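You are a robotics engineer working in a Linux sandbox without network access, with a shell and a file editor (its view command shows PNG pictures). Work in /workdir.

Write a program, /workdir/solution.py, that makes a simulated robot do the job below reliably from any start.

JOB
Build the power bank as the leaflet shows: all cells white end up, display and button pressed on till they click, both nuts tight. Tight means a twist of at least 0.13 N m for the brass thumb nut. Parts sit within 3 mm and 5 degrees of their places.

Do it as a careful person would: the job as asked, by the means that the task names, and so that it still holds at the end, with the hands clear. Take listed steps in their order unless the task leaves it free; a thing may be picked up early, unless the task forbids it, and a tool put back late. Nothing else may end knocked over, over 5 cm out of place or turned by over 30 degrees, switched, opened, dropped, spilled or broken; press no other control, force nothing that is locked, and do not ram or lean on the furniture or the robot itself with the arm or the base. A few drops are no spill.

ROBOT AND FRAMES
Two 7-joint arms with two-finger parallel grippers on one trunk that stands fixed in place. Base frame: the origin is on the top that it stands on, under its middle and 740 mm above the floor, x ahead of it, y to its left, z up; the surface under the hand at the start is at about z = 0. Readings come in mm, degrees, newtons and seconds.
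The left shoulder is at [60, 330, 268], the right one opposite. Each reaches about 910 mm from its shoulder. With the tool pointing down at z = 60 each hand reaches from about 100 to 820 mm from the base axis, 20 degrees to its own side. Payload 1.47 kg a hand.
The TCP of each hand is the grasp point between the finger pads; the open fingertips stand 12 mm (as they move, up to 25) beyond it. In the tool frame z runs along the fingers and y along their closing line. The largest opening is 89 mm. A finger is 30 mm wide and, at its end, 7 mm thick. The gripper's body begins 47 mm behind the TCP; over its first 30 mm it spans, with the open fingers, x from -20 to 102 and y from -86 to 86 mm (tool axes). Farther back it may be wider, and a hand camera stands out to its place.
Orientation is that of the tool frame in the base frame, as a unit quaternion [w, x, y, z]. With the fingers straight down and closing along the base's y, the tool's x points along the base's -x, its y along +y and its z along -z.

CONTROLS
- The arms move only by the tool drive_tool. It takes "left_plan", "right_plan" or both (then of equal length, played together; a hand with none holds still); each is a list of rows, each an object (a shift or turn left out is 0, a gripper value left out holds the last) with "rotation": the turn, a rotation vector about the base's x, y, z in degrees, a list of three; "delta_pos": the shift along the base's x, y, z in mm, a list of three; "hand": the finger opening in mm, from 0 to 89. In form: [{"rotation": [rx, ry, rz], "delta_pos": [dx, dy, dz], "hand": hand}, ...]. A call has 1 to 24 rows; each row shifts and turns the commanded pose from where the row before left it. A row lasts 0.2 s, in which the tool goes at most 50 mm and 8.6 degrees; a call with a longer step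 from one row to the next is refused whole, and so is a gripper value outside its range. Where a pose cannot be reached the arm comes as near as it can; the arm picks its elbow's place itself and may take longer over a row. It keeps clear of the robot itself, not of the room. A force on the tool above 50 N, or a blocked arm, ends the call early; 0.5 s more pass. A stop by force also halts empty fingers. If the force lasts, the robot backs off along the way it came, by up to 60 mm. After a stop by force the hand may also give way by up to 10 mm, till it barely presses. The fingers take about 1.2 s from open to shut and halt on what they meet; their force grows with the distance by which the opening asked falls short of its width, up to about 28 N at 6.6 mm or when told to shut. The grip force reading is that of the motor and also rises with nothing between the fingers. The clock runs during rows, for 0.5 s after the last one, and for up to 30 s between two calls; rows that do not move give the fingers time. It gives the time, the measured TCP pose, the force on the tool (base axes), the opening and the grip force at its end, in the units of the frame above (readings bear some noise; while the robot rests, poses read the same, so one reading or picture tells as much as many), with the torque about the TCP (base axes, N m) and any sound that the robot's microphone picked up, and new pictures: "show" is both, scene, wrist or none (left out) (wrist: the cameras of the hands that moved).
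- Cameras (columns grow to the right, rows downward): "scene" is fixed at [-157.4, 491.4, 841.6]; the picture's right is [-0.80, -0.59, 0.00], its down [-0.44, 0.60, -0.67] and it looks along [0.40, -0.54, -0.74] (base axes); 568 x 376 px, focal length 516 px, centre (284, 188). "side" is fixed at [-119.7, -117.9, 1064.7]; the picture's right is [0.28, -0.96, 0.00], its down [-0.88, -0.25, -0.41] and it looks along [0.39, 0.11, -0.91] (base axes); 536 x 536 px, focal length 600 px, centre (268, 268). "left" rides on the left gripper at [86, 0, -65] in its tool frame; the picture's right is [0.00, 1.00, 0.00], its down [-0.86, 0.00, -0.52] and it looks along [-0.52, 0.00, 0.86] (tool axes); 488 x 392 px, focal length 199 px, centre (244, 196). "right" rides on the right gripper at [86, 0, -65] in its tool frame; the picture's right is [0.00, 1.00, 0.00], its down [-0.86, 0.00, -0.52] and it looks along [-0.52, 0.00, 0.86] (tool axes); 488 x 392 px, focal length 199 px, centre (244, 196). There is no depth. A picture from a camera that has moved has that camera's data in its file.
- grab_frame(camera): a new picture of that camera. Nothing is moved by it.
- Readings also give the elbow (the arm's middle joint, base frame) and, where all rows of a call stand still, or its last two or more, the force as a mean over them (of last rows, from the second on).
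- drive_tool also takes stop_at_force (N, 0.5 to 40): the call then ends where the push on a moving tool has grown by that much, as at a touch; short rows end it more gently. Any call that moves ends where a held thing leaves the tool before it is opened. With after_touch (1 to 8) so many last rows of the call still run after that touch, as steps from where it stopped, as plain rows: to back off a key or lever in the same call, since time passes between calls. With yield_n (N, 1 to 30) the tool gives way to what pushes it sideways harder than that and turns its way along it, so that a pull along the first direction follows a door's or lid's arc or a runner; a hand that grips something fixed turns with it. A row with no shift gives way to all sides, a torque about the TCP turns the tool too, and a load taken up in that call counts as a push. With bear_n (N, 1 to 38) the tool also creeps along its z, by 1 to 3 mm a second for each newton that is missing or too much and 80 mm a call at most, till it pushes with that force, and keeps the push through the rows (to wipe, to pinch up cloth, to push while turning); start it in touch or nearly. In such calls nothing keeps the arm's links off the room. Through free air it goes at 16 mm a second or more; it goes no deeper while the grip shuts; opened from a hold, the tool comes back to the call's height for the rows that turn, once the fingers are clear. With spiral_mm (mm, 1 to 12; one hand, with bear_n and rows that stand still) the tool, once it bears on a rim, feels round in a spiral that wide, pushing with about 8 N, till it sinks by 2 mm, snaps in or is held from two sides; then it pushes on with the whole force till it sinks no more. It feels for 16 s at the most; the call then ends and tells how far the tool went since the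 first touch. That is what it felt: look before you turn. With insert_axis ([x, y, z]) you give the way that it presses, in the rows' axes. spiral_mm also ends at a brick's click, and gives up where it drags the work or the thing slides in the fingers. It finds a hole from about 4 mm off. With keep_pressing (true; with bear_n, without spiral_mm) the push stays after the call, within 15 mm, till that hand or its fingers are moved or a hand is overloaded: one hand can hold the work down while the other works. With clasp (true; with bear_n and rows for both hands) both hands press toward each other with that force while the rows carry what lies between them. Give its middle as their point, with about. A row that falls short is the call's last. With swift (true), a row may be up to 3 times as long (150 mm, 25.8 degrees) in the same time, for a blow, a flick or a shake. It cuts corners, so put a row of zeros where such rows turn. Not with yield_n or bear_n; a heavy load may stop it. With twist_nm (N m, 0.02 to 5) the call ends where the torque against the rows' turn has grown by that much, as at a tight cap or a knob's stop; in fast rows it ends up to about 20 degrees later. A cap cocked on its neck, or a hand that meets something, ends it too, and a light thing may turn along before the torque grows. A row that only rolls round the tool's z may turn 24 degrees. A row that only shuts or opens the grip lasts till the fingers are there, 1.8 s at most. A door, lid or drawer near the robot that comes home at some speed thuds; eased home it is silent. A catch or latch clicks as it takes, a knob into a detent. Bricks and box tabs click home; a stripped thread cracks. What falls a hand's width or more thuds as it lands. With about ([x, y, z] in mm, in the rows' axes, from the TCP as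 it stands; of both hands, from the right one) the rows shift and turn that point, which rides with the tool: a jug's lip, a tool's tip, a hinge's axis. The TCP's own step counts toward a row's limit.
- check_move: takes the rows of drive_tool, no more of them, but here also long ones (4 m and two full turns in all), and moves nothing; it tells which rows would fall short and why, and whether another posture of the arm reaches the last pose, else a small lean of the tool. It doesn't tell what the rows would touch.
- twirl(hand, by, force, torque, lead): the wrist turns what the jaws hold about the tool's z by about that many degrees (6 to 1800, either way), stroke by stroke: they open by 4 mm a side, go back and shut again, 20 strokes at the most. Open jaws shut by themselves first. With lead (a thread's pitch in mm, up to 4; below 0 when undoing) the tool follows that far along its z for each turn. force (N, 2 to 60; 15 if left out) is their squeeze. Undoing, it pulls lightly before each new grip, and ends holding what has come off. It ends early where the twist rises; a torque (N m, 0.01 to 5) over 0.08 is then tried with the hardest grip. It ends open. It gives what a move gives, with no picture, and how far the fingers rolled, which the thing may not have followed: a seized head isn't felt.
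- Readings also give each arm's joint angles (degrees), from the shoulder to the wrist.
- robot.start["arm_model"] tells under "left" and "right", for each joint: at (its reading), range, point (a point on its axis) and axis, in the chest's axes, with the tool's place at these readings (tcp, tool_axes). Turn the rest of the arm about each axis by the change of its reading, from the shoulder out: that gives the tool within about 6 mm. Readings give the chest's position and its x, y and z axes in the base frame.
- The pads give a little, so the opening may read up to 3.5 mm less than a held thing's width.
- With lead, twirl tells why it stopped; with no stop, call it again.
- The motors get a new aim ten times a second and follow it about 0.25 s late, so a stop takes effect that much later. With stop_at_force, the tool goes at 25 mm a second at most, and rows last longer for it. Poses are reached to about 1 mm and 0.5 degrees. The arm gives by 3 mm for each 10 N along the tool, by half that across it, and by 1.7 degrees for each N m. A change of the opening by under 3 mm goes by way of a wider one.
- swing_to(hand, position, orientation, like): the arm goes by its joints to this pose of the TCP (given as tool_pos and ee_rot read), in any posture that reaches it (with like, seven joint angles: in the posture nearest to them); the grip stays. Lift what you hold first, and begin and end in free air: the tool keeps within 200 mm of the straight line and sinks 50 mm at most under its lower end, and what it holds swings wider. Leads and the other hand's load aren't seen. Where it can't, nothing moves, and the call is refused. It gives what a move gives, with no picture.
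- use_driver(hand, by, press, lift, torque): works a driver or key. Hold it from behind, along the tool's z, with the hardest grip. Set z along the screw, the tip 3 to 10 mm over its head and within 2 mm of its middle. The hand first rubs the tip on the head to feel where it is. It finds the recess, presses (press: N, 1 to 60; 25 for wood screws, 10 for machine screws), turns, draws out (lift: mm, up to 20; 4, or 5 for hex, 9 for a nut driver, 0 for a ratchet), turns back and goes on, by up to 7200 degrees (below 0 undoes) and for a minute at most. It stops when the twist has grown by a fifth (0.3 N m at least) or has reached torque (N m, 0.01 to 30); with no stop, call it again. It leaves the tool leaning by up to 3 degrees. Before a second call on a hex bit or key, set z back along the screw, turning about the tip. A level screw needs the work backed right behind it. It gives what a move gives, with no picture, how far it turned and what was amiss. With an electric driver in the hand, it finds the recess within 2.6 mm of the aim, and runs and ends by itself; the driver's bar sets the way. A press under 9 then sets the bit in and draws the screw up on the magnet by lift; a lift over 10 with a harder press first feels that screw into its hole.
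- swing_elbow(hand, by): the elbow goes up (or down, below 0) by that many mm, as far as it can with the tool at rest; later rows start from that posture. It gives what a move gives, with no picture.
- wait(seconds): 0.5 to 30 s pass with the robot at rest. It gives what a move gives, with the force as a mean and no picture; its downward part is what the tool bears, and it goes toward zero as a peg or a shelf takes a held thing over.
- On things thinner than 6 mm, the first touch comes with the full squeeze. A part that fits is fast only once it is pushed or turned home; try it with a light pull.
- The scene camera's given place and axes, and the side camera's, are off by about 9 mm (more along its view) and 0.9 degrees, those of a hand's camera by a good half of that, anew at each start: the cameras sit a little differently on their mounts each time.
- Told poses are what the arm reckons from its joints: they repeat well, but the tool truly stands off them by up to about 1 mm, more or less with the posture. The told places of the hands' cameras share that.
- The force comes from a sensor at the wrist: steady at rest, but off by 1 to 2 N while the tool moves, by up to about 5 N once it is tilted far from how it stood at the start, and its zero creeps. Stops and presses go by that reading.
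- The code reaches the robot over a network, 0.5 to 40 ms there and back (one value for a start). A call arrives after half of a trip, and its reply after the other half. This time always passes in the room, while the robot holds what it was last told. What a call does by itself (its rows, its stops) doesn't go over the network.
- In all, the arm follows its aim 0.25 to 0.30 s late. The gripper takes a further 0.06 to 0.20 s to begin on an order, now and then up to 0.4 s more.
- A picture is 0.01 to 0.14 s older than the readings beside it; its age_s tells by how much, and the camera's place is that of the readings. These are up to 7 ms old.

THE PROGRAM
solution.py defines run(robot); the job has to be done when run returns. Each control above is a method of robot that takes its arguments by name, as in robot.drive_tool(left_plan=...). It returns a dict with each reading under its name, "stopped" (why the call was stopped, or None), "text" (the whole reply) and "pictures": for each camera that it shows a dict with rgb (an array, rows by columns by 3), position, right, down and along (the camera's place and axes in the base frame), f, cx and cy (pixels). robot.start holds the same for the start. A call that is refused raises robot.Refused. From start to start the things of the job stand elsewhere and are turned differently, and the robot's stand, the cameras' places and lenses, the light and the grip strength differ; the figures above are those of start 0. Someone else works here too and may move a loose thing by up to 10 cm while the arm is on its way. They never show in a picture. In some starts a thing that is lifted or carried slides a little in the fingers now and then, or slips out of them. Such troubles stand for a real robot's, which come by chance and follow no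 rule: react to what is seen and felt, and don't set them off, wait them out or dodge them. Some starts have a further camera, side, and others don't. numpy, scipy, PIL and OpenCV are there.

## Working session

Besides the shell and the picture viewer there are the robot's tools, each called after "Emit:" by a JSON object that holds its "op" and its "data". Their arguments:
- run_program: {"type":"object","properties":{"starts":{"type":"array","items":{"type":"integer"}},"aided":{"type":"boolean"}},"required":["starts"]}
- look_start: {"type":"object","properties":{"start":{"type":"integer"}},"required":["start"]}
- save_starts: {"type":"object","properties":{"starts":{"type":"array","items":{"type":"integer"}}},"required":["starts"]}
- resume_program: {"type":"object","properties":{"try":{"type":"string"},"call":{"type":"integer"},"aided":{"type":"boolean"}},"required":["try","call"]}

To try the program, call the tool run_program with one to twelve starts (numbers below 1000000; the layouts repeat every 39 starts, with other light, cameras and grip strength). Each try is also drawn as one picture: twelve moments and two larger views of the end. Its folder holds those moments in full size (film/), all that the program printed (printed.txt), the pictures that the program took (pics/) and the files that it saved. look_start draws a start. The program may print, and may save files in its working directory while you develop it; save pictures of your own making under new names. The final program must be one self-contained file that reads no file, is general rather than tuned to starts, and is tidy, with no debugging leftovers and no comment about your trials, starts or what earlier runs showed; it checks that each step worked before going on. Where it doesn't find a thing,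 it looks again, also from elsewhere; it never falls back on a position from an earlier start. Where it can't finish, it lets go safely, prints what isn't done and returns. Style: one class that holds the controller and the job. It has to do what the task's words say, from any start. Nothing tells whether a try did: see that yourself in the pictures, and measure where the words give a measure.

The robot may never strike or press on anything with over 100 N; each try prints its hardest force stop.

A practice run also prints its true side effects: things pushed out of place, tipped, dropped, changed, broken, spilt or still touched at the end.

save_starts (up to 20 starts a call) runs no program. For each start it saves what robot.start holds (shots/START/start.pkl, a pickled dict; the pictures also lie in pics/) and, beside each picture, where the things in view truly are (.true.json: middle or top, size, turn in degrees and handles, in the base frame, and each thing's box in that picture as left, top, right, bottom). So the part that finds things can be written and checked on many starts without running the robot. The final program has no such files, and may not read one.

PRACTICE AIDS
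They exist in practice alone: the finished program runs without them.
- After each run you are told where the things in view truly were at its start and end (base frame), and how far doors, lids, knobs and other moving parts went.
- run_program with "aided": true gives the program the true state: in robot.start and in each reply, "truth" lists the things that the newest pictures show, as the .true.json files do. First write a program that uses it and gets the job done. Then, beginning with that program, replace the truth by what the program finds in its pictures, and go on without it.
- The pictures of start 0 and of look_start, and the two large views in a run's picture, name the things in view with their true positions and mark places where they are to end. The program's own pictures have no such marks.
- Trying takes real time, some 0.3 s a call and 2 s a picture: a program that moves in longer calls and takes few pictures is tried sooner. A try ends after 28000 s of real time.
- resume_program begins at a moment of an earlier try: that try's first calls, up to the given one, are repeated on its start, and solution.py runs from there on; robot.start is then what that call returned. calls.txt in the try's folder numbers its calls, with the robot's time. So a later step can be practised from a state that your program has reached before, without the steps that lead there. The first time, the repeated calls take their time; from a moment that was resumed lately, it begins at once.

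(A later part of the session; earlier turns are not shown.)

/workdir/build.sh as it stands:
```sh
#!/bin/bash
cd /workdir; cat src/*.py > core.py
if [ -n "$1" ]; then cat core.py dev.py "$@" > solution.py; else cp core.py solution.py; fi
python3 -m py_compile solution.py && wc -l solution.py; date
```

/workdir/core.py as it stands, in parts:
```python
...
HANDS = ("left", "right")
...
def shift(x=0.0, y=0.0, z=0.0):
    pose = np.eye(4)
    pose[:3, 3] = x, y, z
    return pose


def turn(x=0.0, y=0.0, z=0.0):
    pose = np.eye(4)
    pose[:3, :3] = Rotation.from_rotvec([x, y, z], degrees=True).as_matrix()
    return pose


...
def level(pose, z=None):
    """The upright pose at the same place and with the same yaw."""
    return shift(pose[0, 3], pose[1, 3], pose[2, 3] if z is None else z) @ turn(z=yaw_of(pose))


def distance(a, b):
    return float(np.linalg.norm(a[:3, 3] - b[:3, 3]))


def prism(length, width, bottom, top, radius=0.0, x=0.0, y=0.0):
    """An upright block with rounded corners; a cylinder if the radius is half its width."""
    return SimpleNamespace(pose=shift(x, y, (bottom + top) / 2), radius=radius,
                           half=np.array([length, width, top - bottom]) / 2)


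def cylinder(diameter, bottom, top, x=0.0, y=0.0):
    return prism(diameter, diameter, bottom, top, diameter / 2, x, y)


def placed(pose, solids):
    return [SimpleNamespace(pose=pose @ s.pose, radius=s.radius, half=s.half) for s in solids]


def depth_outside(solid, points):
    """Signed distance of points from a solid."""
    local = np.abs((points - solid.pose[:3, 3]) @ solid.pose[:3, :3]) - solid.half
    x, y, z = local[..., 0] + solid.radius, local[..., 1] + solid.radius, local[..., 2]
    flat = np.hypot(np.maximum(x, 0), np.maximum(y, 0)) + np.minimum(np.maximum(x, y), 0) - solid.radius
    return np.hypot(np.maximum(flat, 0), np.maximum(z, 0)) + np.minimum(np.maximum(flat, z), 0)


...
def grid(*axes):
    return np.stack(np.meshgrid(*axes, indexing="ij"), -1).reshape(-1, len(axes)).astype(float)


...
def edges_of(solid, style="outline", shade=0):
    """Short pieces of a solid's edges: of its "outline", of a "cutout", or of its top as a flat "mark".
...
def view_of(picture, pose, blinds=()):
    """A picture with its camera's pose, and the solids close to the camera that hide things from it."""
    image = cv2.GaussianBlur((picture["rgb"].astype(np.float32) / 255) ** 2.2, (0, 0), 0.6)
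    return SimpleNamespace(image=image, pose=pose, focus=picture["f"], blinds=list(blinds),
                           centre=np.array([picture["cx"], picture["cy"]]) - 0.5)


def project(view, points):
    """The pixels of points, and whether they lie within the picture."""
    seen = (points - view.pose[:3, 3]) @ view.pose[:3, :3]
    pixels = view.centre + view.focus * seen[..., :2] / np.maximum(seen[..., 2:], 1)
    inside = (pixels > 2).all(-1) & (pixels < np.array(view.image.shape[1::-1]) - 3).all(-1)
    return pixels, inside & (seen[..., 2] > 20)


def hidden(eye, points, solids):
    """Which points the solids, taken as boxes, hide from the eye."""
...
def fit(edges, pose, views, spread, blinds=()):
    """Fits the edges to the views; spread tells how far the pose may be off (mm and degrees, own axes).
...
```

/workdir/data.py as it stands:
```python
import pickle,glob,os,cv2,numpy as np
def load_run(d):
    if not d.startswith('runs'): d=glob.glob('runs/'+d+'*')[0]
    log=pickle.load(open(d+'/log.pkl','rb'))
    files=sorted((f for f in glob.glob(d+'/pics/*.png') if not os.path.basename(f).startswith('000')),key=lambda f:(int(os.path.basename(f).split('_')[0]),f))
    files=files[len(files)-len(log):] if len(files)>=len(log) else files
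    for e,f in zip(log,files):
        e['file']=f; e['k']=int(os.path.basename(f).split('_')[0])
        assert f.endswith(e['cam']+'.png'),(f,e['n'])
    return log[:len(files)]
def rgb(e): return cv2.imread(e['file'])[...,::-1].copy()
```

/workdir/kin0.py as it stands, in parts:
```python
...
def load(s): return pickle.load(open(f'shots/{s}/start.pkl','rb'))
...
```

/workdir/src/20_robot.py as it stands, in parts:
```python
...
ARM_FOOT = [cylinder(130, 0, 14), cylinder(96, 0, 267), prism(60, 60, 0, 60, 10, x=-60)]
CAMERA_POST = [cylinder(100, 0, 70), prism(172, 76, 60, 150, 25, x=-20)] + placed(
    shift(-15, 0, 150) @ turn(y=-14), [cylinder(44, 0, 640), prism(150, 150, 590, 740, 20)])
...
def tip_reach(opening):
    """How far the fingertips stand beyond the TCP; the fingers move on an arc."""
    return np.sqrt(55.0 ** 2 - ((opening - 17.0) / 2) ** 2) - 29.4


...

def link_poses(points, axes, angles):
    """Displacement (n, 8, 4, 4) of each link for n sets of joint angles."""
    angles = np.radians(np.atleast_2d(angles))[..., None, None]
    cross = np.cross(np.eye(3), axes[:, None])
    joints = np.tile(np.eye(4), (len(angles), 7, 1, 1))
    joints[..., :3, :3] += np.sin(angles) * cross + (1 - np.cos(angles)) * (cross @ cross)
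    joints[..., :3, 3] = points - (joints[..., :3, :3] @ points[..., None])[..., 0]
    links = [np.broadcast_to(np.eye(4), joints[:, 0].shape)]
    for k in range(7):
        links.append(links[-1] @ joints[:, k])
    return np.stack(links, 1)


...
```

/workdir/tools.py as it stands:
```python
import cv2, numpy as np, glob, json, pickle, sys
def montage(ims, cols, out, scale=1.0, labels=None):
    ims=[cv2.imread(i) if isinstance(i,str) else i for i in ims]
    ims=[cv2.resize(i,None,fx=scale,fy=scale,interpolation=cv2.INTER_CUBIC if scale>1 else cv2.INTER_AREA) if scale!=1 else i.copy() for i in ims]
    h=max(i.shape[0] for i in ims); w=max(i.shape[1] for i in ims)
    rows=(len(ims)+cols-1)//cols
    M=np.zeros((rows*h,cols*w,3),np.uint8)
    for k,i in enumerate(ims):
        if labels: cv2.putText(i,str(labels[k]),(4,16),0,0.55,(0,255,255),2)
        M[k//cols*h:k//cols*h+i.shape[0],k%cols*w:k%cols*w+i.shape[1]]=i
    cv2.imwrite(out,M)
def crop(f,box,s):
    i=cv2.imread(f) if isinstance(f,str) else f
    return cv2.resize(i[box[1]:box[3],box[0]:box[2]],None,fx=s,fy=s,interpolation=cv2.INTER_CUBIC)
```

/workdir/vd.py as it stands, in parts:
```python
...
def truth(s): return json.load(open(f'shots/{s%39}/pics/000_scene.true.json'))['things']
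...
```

View /workdir/v/a.png

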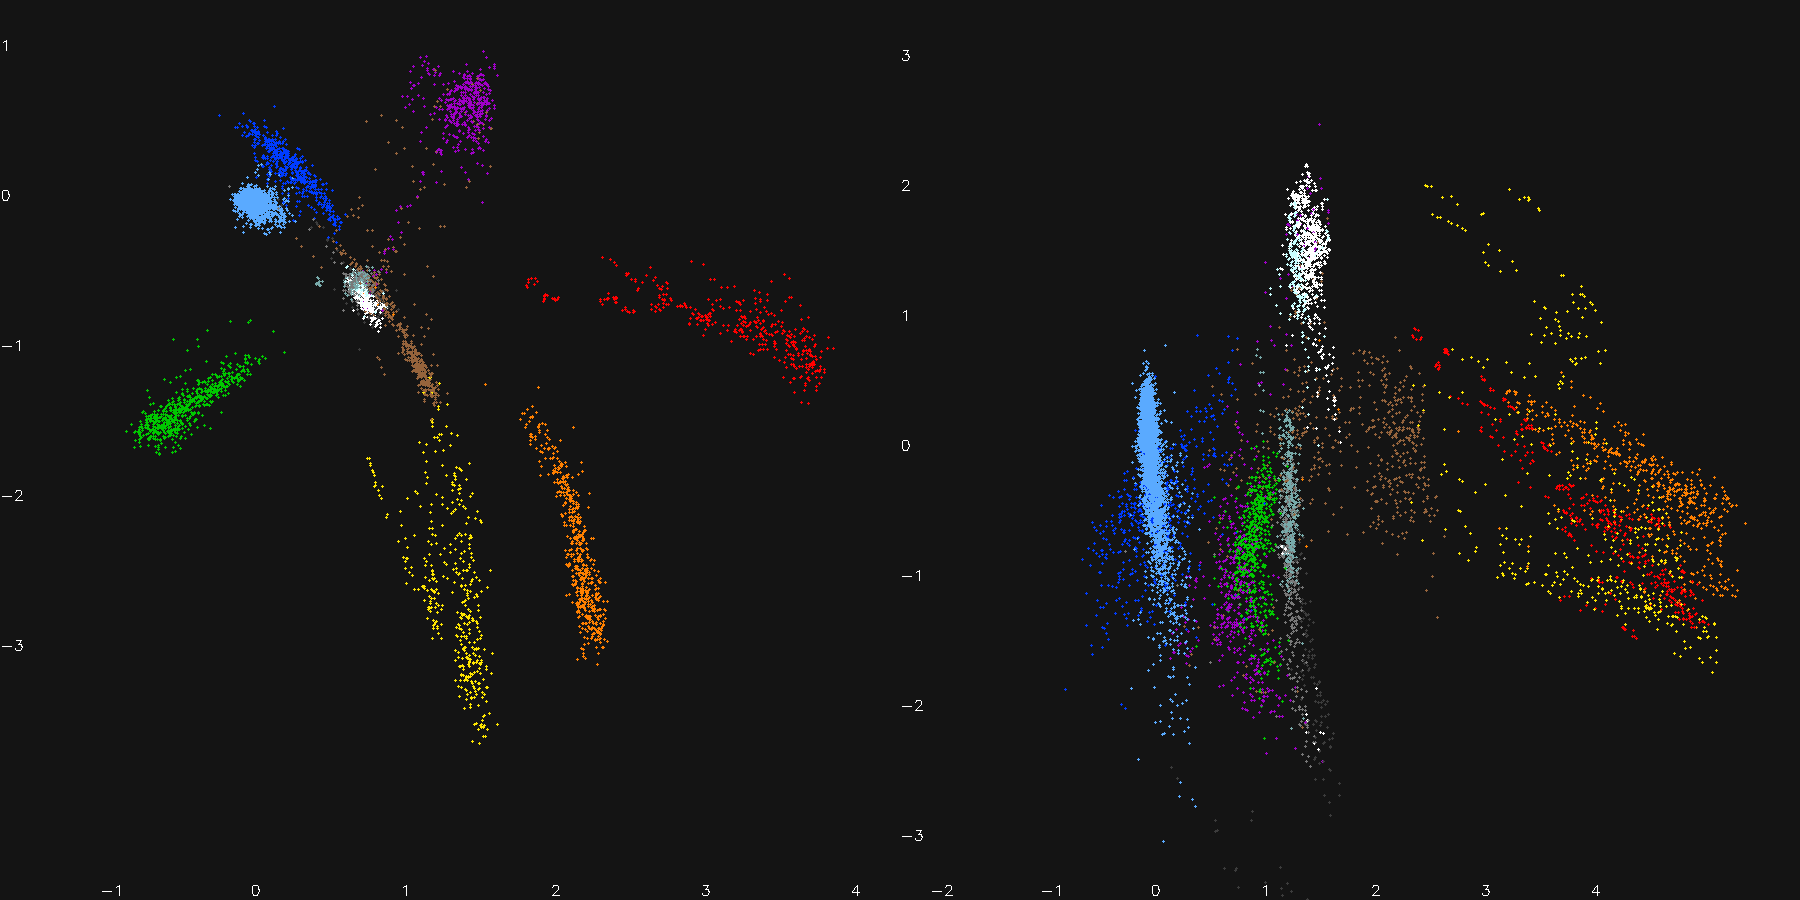

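```bash
cd /workdir && export OMP_NUM_THREADS=1 OPENBLAS_NUM_THREADS=1; python3 - <<'E'
import pickle,numpy as np,cv2
np.set_printoptions(suppress=True,precision=2,linewidth=170)
R=[]
for s in range(39):
    st=pickle.load(open(f'shots/{s}/start.pkl','rb'))
    for c in('left','right'):
        im=cv2.GaussianBlur((st['pictures'][c]['rgb'].astype(np.float32)/255)**2.2,(0,0),.8); L=np.log(im+.002)
        f=np.stack([L[...,0]-L[...,1],L[...,2]-L[...,1]],-1).reshape(-1,2); t=np.array([-.75,.57])
        for r in(.55,.25,.2): ok=np.linalg.norm(f-t,axis=1)<r; t=np.median(f[ok],0)
        R.append((*t,ok.mean(),np.median(L.mean(-1).ravel()[ok])))
R=np.array(R); print(np.percentile(R,(0,10,50,90,100),axis=0)); print(np.percentile(R[:,0]+R[:,1],(0,10,50,90,100)))
E
cat > src/35_parts.py <<'E'
# ----------------------------------------------------------------------------------------------
# The parts. Each one's origin is the middle of its underside, with x along its length.
# ----------------------------------------------------------------------------------------------

RODS = (-47.5, 47.5)
ROD_TOP = 108.0
BORES = grid((-31.5, -10.5, 10.5, 31.5), (-10.5, 10.5))
UNSEEN, OTHER, BLUE, NAVY, PURPLE, RED, ORANGE, BRASS, GREEN, BROWN, WHITE, DARK = range(12)


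def mark(length, width, z, radius=0.0, x=0.0, y=0.0, shade=0):
    return edges_of(prism(length, width, z, z, radius, x, y), "mark", shade)


def spot(diameter, z, x=0.0, y=0.0, shade=-1):
    return mark(diameter, diameter, z, diameter / 2, x, y, shade)


def kind_of(name, colour, count, body, features, extras=(), shade=0, turns=2, leans=False):
    """turns is the number of ways round that look alike (0 if round); leans: it may lie aslant on a stand."""
    length, width, height = 2 * body.half
    return SimpleNamespace(name=name, colour=colour, count=count, length=length, width=width, height=height,
                           radius=body.radius, solids=[body, *extras], turns=turns, leans=leans,
                           edges=np.concatenate([edges_of(body, shade=shade), *features]))


def strips_and_holes(z):
    return [mark(76, 8, z + 0.25, y=y) for y in (-10.5, 10.5)] + [spot(4.9, z, x) for x in RODS]


BASE = kind_of("base", DARK, 1, prism(114, 52, 0, 12, 4),
               [mark(108.5, 46.5, 12, 2, shade=-1)] + [edges_of(cylinder(3.9, 14, ROD_TOP, x)) for x in RODS],
               [cylinder(4, 0, ROD_TOP, x) for x in RODS], shade=-1)
PLATE = kind_of("contact plate", GREEN, 1, prism(107, 45, 0, 5.1, 2.5), strips_and_holes(5.1), leans=True)
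HOLDER = kind_of("cell holder", DARK, 1, prism(107, 45, 0, 24, 2.5),
                 [spot(19, 24, x, y) for x, y in BORES] + [spot(4.8, 24, x) for x in RODS], shade=-1)
CELL = kind_of("cell", PURPLE, 8, cylinder(18.2, 0, 64.7), [spot(14, 65, shade=1)], turns=0)
CAP = kind_of("cell cap", ORANGE, 1, prism(107, 45, 0, 14, 2.5), strips_and_holes(14))
SPACER = kind_of("spacer", WHITE, 2, cylinder(12, 0, 10), [spot(12, 10, shade=1), spot(5, 10)], turns=0)
BOARD = kind_of("control board", NAVY, 1, prism(106, 43, 0, 2, 3),
                [spot(5, 2, x, shade=0) for x in RODS] + [mark(14, 6.5, 14, 0, -28, y, 1) for y in (-9, 9)]
                + [mark(14, 5, 8.4, x=6, shade=1), mark(20, 16, 4.8, x=6), mark(7, 7, 4.3, x=30, shade=1),
                   mark(9, 9, 5.2, 0, 27, 14)],
                [prism(14, 24.5, 2, 14, x=-28), prism(4, 9, 2, 14, x=-14), prism(20, 16, 2, 8.4, x=6),
                 prism(7, 7, 2, 9, x=30), prism(9, 9, 2, 5.2, 0, 27, 14)], turns=1, leans=True)
BUTTON = kind_of("button", RED, 1, cylinder(11.2, 0, 11.2), [spot(11, 11.2, shade=0)], turns=0)
DISPLAY = kind_of("display", DARK, 1, prism(26.3, 20.2, 0, 9.7, 0.5),
                  [mark(26.4, 20.4, 9.7, shade=1), mark(22.5, 16.5, 9.7, shade=-1)])
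CASE = kind_of("case", WHITE, 1, prism(114, 52, 0, 80, 4),
               [mark(114, 52, 80, 4, shade=1), mark(108.5, 46.4, 80, 2, shade=-1)])
LID = kind_of("lid", DARK, 1, prism(114, 52, 0, 5, 4),
              [spot(4.8, 5, x) for x in RODS] + [mark(15, 7.6, 5, 2, -28, y) for y in (-9, 9)]
              + [mark(28, 22, 5, 2, 6), spot(13.9, 5, 30, shade=0), mark(5, 10.6, 5, 2.4, -14, shade=-1)],
              turns=1, leans=True)
NUT = kind_of("thumb nut", BRASS, 2, cylinder(18, 0, 9.9), [spot(18, 9.8, shade=0), spot(5, 9.5)], turns=0)
RACK = kind_of("rack", BROWN, 1, prism(190, 90, 0, 16, 2), [mark(190, 90, 16, 2)])
PARTS = (BASE, PLATE, HOLDER, CELL, CAP, SPACER, BOARD, BUTTON, DISPLAY, CASE, LID, NUT)


E
cat > src/40_finding.py <<'E'
# ----------------------------------------------------------------------------------------------
# Finding things by their colours
# ----------------------------------------------------------------------------------------------

MAP_STEP = 2.0
# Colour, range of hue (degrees round grey in log red/green and log blue/green), least saturation.
HUES = ((BROWN, -80, -35, 0.3), (NAVY, 100, 130, 0.35), (PURPLE, 42, 88, 0.55), (RED, -22, 15, 0.9),
        (ORANGE, -61, -28, 1.1), (BRASS, -105, -61, 1.0), (GREEN, -170, -122, 0.55))


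def colours_of(view):
    """Names the colour of each pixel. The blue table serves as the reference for cast and brightness."""
    logs = np.log(cv2.GaussianBlur(view.image, (0, 0), 0.5) + 0.002)
    chroma, brightness = logs[..., [0, 2]] - logs[..., [1]], logs.mean(2)
    blue, some = np.array([-0.75, 0.57]), chroma[::4, ::4].reshape(-1, 2)
    for tolerance in (0.5, 0.25, 0.2):
        near = np.linalg.norm(some - blue, axis=1) < tolerance
        blue = np.median(some[near], 0) if near.sum() > 100 else blue
    table = np.linalg.norm(chroma - blue, axis=2) < 0.27
    share = cv2.blur(table.astype(np.float32), (41, 41))
    usual = np.median(brightness[table]) if table.any() else brightness.mean()
    brightness -= (cv2.blur(brightness * table, (41, 41)) + 0.02 * usual) / (share + 0.02)
    tint = chroma - blue - (0.73, -0.6)
    hue, saturation = np.degrees(np.arctan2(tint[..., 1], tint[..., 0])), np.linalg.norm(tint, axis=2)
    colours = np.full(hue.shape, OTHER, np.uint8)
    colours[(saturation < 0.38) & (brightness < 0.55)] = DARK
    colours[table] = BLUE
    for colour, low, high, least in HUES:
        colours[(hue > low) & (hue < high) & (saturation > least) & ~table] = colour
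    colours[(saturation < 0.45) & (brightness > 0.65)] = WHITE
    rows, columns = np.mgrid[1:hue.shape[0]:3, 1:hue.shape[1]:3]
    rays = np.stack([columns - view.centre[0], rows - view.centre[1], np.full(rows.shape, view.focus)], -1)
    rays = rays @ view.pose[:3, :3].T
    ends = view.pose[:3, 3] + rays * (view.pose[2, 3] / np.maximum(-rays[..., 2:], 20))
    covered = cv2.dilate(hidden(view.pose[:3, 3], ends, view.blinds).astype(np.uint8), np.ones((2, 2)))
    colours[cv2.resize(covered, hue.shape[::-1], interpolation=cv2.INTER_NEAREST) > 0] = UNSEEN
    return colours


def sharpness(camera, points):
    """How well a camera sees level patches at the points; 1 from straight above at 300 mm."""
    rays = camera[:3, 3] - points
    span = np.linalg.norm(rays, axis=-1)
    return (300 / span) ** 2 * np.maximum(rays[..., 2] / span, 0) ** 3


def map_points(area, z=0.0):
    """The points of a map of the area (least x, least y, greatest x, greatest y), by x and y."""
    x, y = np.meshgrid(np.arange(area[0], area[2], MAP_STEP), np.arange(area[1], area[3], MAP_STEP), indexing="ij")
    return np.stack([x, y, np.full(x.shape, z)], -1).astype(np.float32)


def colour_map(view, points):
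    pixels, inside = project(view, points)
    return cv2.remap(view.colours, pixels.astype(np.float32), None, cv2.INTER_NEAREST) * inside


def colour_shares(views, points, *groups):
    """For each group of colours, how far the views agree that the points have one of them."""
    total, shares = 1e-4, [0.0] * len(groups)
    for view in views:
        colours = colour_map(view, points)
        weight = (colours != UNSEEN) * np.minimum(sharpness(view.pose, points), 2) ** 2
        total = total + weight
        shares = [share + weight * np.isin(colours, group) for share, group in zip(shares, groups)]
    return [(share / total).astype(np.float32) for share in shares]


def colour_matches(kind, views, area, most):
    """Level poses at which the kind's top has its colour and stands out from what is round it."""
    top = kind.height + 5 * kind.leans
    points = map_points(area, top)
    own, ground = colour_shares(views, points, [WHITE if kind is CELL else kind.colour], [BLUE, BROWN, PURPLE])
    if kind is CELL:
        purple, = colour_shares(views, points - (0, 0, 22), [PURPLE, WHITE])
        own, ground = own * purple, colour_shares(views, points - (0, 0, 35), [PURPLE])[0] * 2
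    reach = int(np.hypot(kind.length, kind.width) / 2 / MAP_STEP) + 6
    cells = map_points((-reach * MAP_STEP,) * 2 + ((reach + 0.5) * MAP_STEP,) * 2)
    yaws = np.arange(0, 180, 4 if kind.length > 50 else 10) if kind.turns else [0]
    best, best_yaw = np.zeros(own.shape), np.zeros(own.shape)
    rim = 2.0 if kind in (CELL, DISPLAY) else 0.0
    outline = prism(kind.length - 2 * rim, kind.width - 2 * rim, -99, 99, max(kind.radius - rim, 0))
    for yaw in yaws:
        depth = depth_outside(placed(turn(z=yaw), [outline])[0], cells)
        inner = (depth < 0) & (depth > (-3.5 if kind is CASE else -9))
        outer = (depth > 1.5) & (depth < (4 if kind is DISPLAY else 8))
        template = inner / inner.sum() - 0.8 * outer / outer.sum()
        score = cv2.filter2D(own, -1, template, borderType=cv2.BORDER_CONSTANT)
        best_yaw[score > best] = yaw
        best = np.maximum(best, score)
    radius = np.linalg.norm(cells, axis=2) - kind.length / 2
    around = (radius > 2) & (radius < 12)
    best *= np.minimum(1, 2.5 * cv2.filter2D(ground, -1, around / around.sum()))
    matches = []
    while len(matches) < most and best.max() > 0.15:
        peak = np.unravel_index(best.argmax(), best.shape)
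        matches.append((shift(*points[peak][:2]) @ turn(z=best_yaw[peak]), best[peak]))
        best[np.linalg.norm(points - points[peak], axis=2) < max(14, 0.7 * kind.width)] = 0
    return matches


def best_views(views, point, count):
    """The views that show the point best."""
    seeing = [view for view in views if colour_map(view, point[None, None])[0, 0] != UNSEEN]
    return sorted(seeing, key=lambda view: -sharpness(view.pose, point))[:count]


def fit_lying(kind, pose, views, off=3.0, blinds=()):
    """Fits a thing that lies on the table, or on a stand, within about off mm of the pose."""
    if kind.leans:
        return fit(kind.edges, pose, views, (off, off, off, 2 * off, off, off), blinds)
    pose, support, amount = fit(kind.edges, pose, views, (off, off, 0.4, 0.01, 0.01, off if kind.turns else 0.01), blinds)
    return level(pose), support, amount


def find(kind, views, area, most=None):
    """The things of a kind that the views show in the area, the most certain first."""
    found = []
    for pose, match in colour_matches(kind, views, area, most or kind.count + (5 if kind.colour == DARK else 3)):
        near = best_views(views, pose[:3, 3] + (0, 0, kind.height), 3)
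        if not near:
            continue
        starts = [pose @ turn(z=yaw) for yaw in ((0, 180) if kind.turns == 1 else (0,))]
        if kind.leans:
            starts = [p @ shift(z=z) @ turn(x=roll) for p in starts for z, roll in ((1, 0), (8, 0), (6, 12), (6, -12))]
        pose = max((fit_lying(kind, start, near) for start in starts), key=lambda result: result[1])[0]
        pose, support, _ = fit_lying(kind, pose, near, 1.5)
        found.append(SimpleNamespace(kind=kind, pose=pose, support=support, match=match))
    return sorted(found, key=lambda thing: -thing.support * np.sqrt(thing.match))


E
python3 - <<'E'
s=open('/workdir/src/20_robot.py').read()
s=s.replace('''def link_poses(''','''def gripper_blinds(opening):
    """Blocks that stand for the gripper where it hides things from its own camera."""
    inner, tip = opening / 2 - 0.5, tip_reach(opening) - 2
    fingers = [block for side in (-1, 1) for block in (
        prism(32, 13, tip - 41, tip, y=side * (inner + 6.5)), prism(32, 60, -80, tip - 33, y=side * (inner + 33)))]
    return fingers + [prism(50, 110, -160, -47)]


def link_poses(''')
open('/workdir/src/20_robot.py','w').write(s)
E
./build.sh
cat > det1.py <<'E'
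exec(open('vd.py').read())
import time
cal=pickle.load(open('calib0.pkl','rb'))
FEET=CAMERA_POST+[b for y in(-330,330) for b in placed(shift(60,y,0),ARM_FOOT)]
PAL=np.array([(0,0,0),(255,0,255),(200,140,80),(255,0,0),(200,0,130),(0,0,255),(0,128,255),(0,230,255),(0,200,0),(60,100,150),(255,255,255),(70,70,70)],np.uint8)
def views_of(s,tags=('survey',)):
    out=[]
    for h in HANDS:
        c=cal[s,h]
        for e in c['views']:
            if tags and e['tag'] not in tags: continue
            v=view_of(dict(e['pic'],rgb=rgb(e)),e['T']@c['mount'],placed(e['T'],gripper_blinds(88.8))+FEET); v.colours=colours_of(v); out.append(v)
    return out
if __name__=='__main__':
  ims=[]
  for s in (1,2,5,9):
    V=views_of(s); print('start',s,len(V)); ims+=[PAL[V[k].colours] for k in(3,4,-2,-1)]
    for kind in PARTS+(RACK,):
        t=time.process_time(); F=find(kind,V,(-60,-800,680,420)); 
        ref=[p for s2,p in pickle.load(open('v/pose_%s.pkl'%kind.name.split()[-1],'rb')) if s2==s]
        if kind is CELL: ref=[shift(*t['centre'][:2]) for t in truth(s) if t['name']=='purple cell']
        print(' %-13s %.1fs'%(kind.name,time.process_time()-t),' '.join(('%.2f/%.2f'%(f.support,f.match))+('[%.1f]'%d if (d:=min(distance(f.pose,r) for r in ref))<12 else '(%d,%d)'%tuple(f.pose[:2,3])) for f in F[:kind.count+2]))
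  montage(ims,4,'v/a.png')
E
python3 det1.py
```

```text
[[-0.91  0.41  0.3  -3.07]
 [-0.85  0.49  0.32 -2.78]
 [-0.74  0.57  0.36 -2.49]
 [-0.66  0.65  0.41 -2.1 ]
 [-0.59  0.77  0.44 -1.64]]
[-0.29 -0.26 -0.18 -0.11 -0.03]
808 solution.py
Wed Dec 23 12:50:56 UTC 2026
start 1 10
 base          2.3s 0.66/0.85[0.4] 0.22/0.87(418,186) 0.22/0.73(75,-124)
 contact plate 2.5s 0.78/0.76[0.3] 0.41/0.39(189,-84) 0.39/0.39(169,-142)
 cell holder   1.7s 0.81/0.68[0.2] 0.25/0.80(177,29) 0.15/0.77(420,189)
 cell          2.0s 0.63/0.68[2.1] 0.56/0.85[1.5] 0.54/0.74[1.5] 0.55/0.52[1.5] 0.52/0.50[1.1] 0.55/0.41[1.3] 0.48/0.34[1.5] 0.52/0.28[1.3]
 cell cap      1.8s 0.81/0.80[0.4] 0.48/0.42(302,-211) 0.44/0.40(282,-153)
 spacer        0.8s 0.78/0.82[0.3] 0.74/0.90[0.2] 0.33/0.81(206,407) 0.31/0.78(229,406)
 control board 3.8s 0.62/0.78[1.4] 0.32/0.45(323,212) 0.30/0.44(315,278)
 button        0.5s 0.74/0.94[0.2]
 display       1.2s 0.35/0.64(216,7) 0.27/0.64(222,33) 0.24/0.65(210,-133)
 case          1.9s 0.84/0.59[0.1] 0.35/0.39(640,322) 0.14/0.45(488,252)
 lid           4.7s 0.79/0.86[0.9] 0.41/0.88(175,29) 0.44/0.71(75,-123)
 thumb nut     0.8s 0.80/0.76[0.3] 0.71/0.71[0.2] 0.26/0.57(306,370) 0.26/0.54(381,369)
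 rack          1.9s 0.56/0.63[0.7] 0.17/0.54(583,-522) 0.17/0.47(373,-525)
start 2 14
 base          2.3s 0.68/0.84[0.2] 0.26/0.77(141,-534) 0.20/0.86(468,-194)
 contact plate 2.8s 0.78/0.82[0.4] 0.46/0.41(260,-568) 0.45/0.42(248,-511)
 cell holder   2.3s 0.84/0.74[0.5] 0.27/0.50(417,353) 0.20/0.64(302,-394)
 cell          2.6s 0.63/0.88[0.2] 0.56/0.87[0.3] 0.51/0.56[0.6] 0.48/0.40[0.6] 0.45/0.41[0.3] 0.46/0.33[0.2] 0.50/0.23[0.4] 0.41/0.27[0.2]
 cell cap      1.8s 0.77/0.85[0.3] 0.44/0.45(453,-543) 0.37/0.46(454,-479)
 spacer        1.0s 0.79/0.84[0.2] 0.77/0.87[0.3] 0.27/0.74(257,55) 0.26/0.70(50,-386)
 control board 4.0s 0.60/0.73[1.0] 0.35/0.43(362,-33) 0.31/0.44(420,-42)
 button        0.8s 0.70/0.89[0.8] 0.26/0.37(299,217) 0.26/0.26(298,227)
 display       1.3s 0.75/0.71[0.2] 0.24/0.62(495,-231) 0.20/0.65(389,-132)
 case          2.0s 0.85/0.63[0.3] 0.24/0.42(538,-528) 0.22/0.44(352,163)
 lid           4.9s 0.69/0.85[0.6] 0.45/0.86(300,-393) 0.43/0.76(143,-530)
 thumb nut     0.9s 0.80/0.80[0.2] 0.76/0.77(313,-717) 0.26/0.54(363,15) 0.25/0.53(431,114)
 rack          2.0s 0.58/0.64[0.1] 0.25/0.33(278,-78) 0.23/0.32(278,-236)
start 5 10
 base          2.1s 0.57/0.83[0.3] 0.27/0.93(431,195) 0.25/0.43(140,-17)
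 contact plate 2.0s 0.69/0.70[0.6] 0.36/0.36(157,-168) 0.36/0.35(187,-112)
 cell holder   1.8s 0.71/0.80[0.7] 0.36/0.43(350,-183) 0.18/0.74(176,-25)
 cell          1.7s 0.67/0.91[1.3] 0.51/0.86[0.4] 0.57/0.59[0.8] 0.55/0.61[0.9] 0.53/0.50[0.5] 0.49/0.37[0.6] 0.55/0.27[0.9]
 cell cap      1.5s 0.62/0.86[0.9] 0.34/0.43(305,-366) 0.31/0.43(360,-338)
 spacer        0.7s 0.70/0.96[0.3] 0.59/0.90[0.6] 0.28/0.75(230,405) 0.28/0.72(206,407)
 control board 3.6s 0.68/0.69[0.5] 0.35/0.38(306,155) 0.35/0.36(308,217)
 button        0.7s 0.57/0.92[0.2] 0.28/0.16(281,-349) 0.25/0.15(281,-370)
 display       1.1s 0.62/0.64[0.9] 0.23/0.68(340,167) 0.22/0.67(340,216)
 case          1.9s 0.73/0.70[1.4] 0.12/0.40(494,-78) 0.12/0.40(508,270)
 lid           4.8s 0.74/0.92[0.1] 0.37/0.86(173,-23) 0.28/0.65(331,-148)
 thumb nut     0.8s 0.74/0.84[0.4] 0.75/0.62[0.1] 0.24/0.55(307,369) 0.22/0.55(380,364)
 rack          2.0s 0.53/0.67[3.6] 0.22/0.53(583,-540) 0.20/0.46(311,-539)
start 9 12
 base          2.7s 0.54/0.88[0.2] 0.29/0.77(206,-386) 0.23/0.91(470,140)
 contact plate 3.3s 0.68/0.78[0.2] 0.45/0.29(269,-217) 0.38/0.40(236,-191)
 cell holder   2.2s 0.80/0.85[0.3] 0.54/0.49(210,-404) 0.21/0.69(328,-80)
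 cell          1.8s 0.69/0.98[0.5] 0.56/0.68[0.3] 0.56/0.43[0.5] 0.55/0.36[0.6] 0.52/0.38[0.9] 0.53/0.37[0.9] 0.53/0.31[0.9] 0.52/0.22[0.3]
 cell cap      1.7s 0.76/0.75[0.5] 0.46/0.38(144,-174) 0.46/0.34(92,-141)
 spacer        0.9s 0.80/0.92[0.2] 0.75/0.94[0.1] 0.32/0.73(257,355) 0.25/0.78(69,385)
 control board 3.4s 0.64/0.77[0.5] 0.33/0.42(391,219) 0.31/0.44(379,163)
 button        0.7s 0.62/0.96[0.3] 0.37/0.22(588,408) 0.24/0.41(601,396)
 display       1.2s 0.80/0.71[0.1] 0.28/0.59(344,-35) 0.20/0.73(264,-184)
 case          1.6s 0.79/0.71[0.3] 0.42/0.38(140,-62) 0.22/0.52(544,360)
 lid           4.3s 0.70/0.89[0.3] 0.43/0.90(328,-79) 0.44/0.80(206,-387)
 thumb nut     0.8s 0.76/0.83[0.4] 0.76/0.72[0.2] 0.35/0.46(358,414) 0.27/0.58(358,322)
 rack          2.1s 0.56/0.64[3.8] 0.12/0.56(79,-757) 0.12/0.50(462,-757)
```

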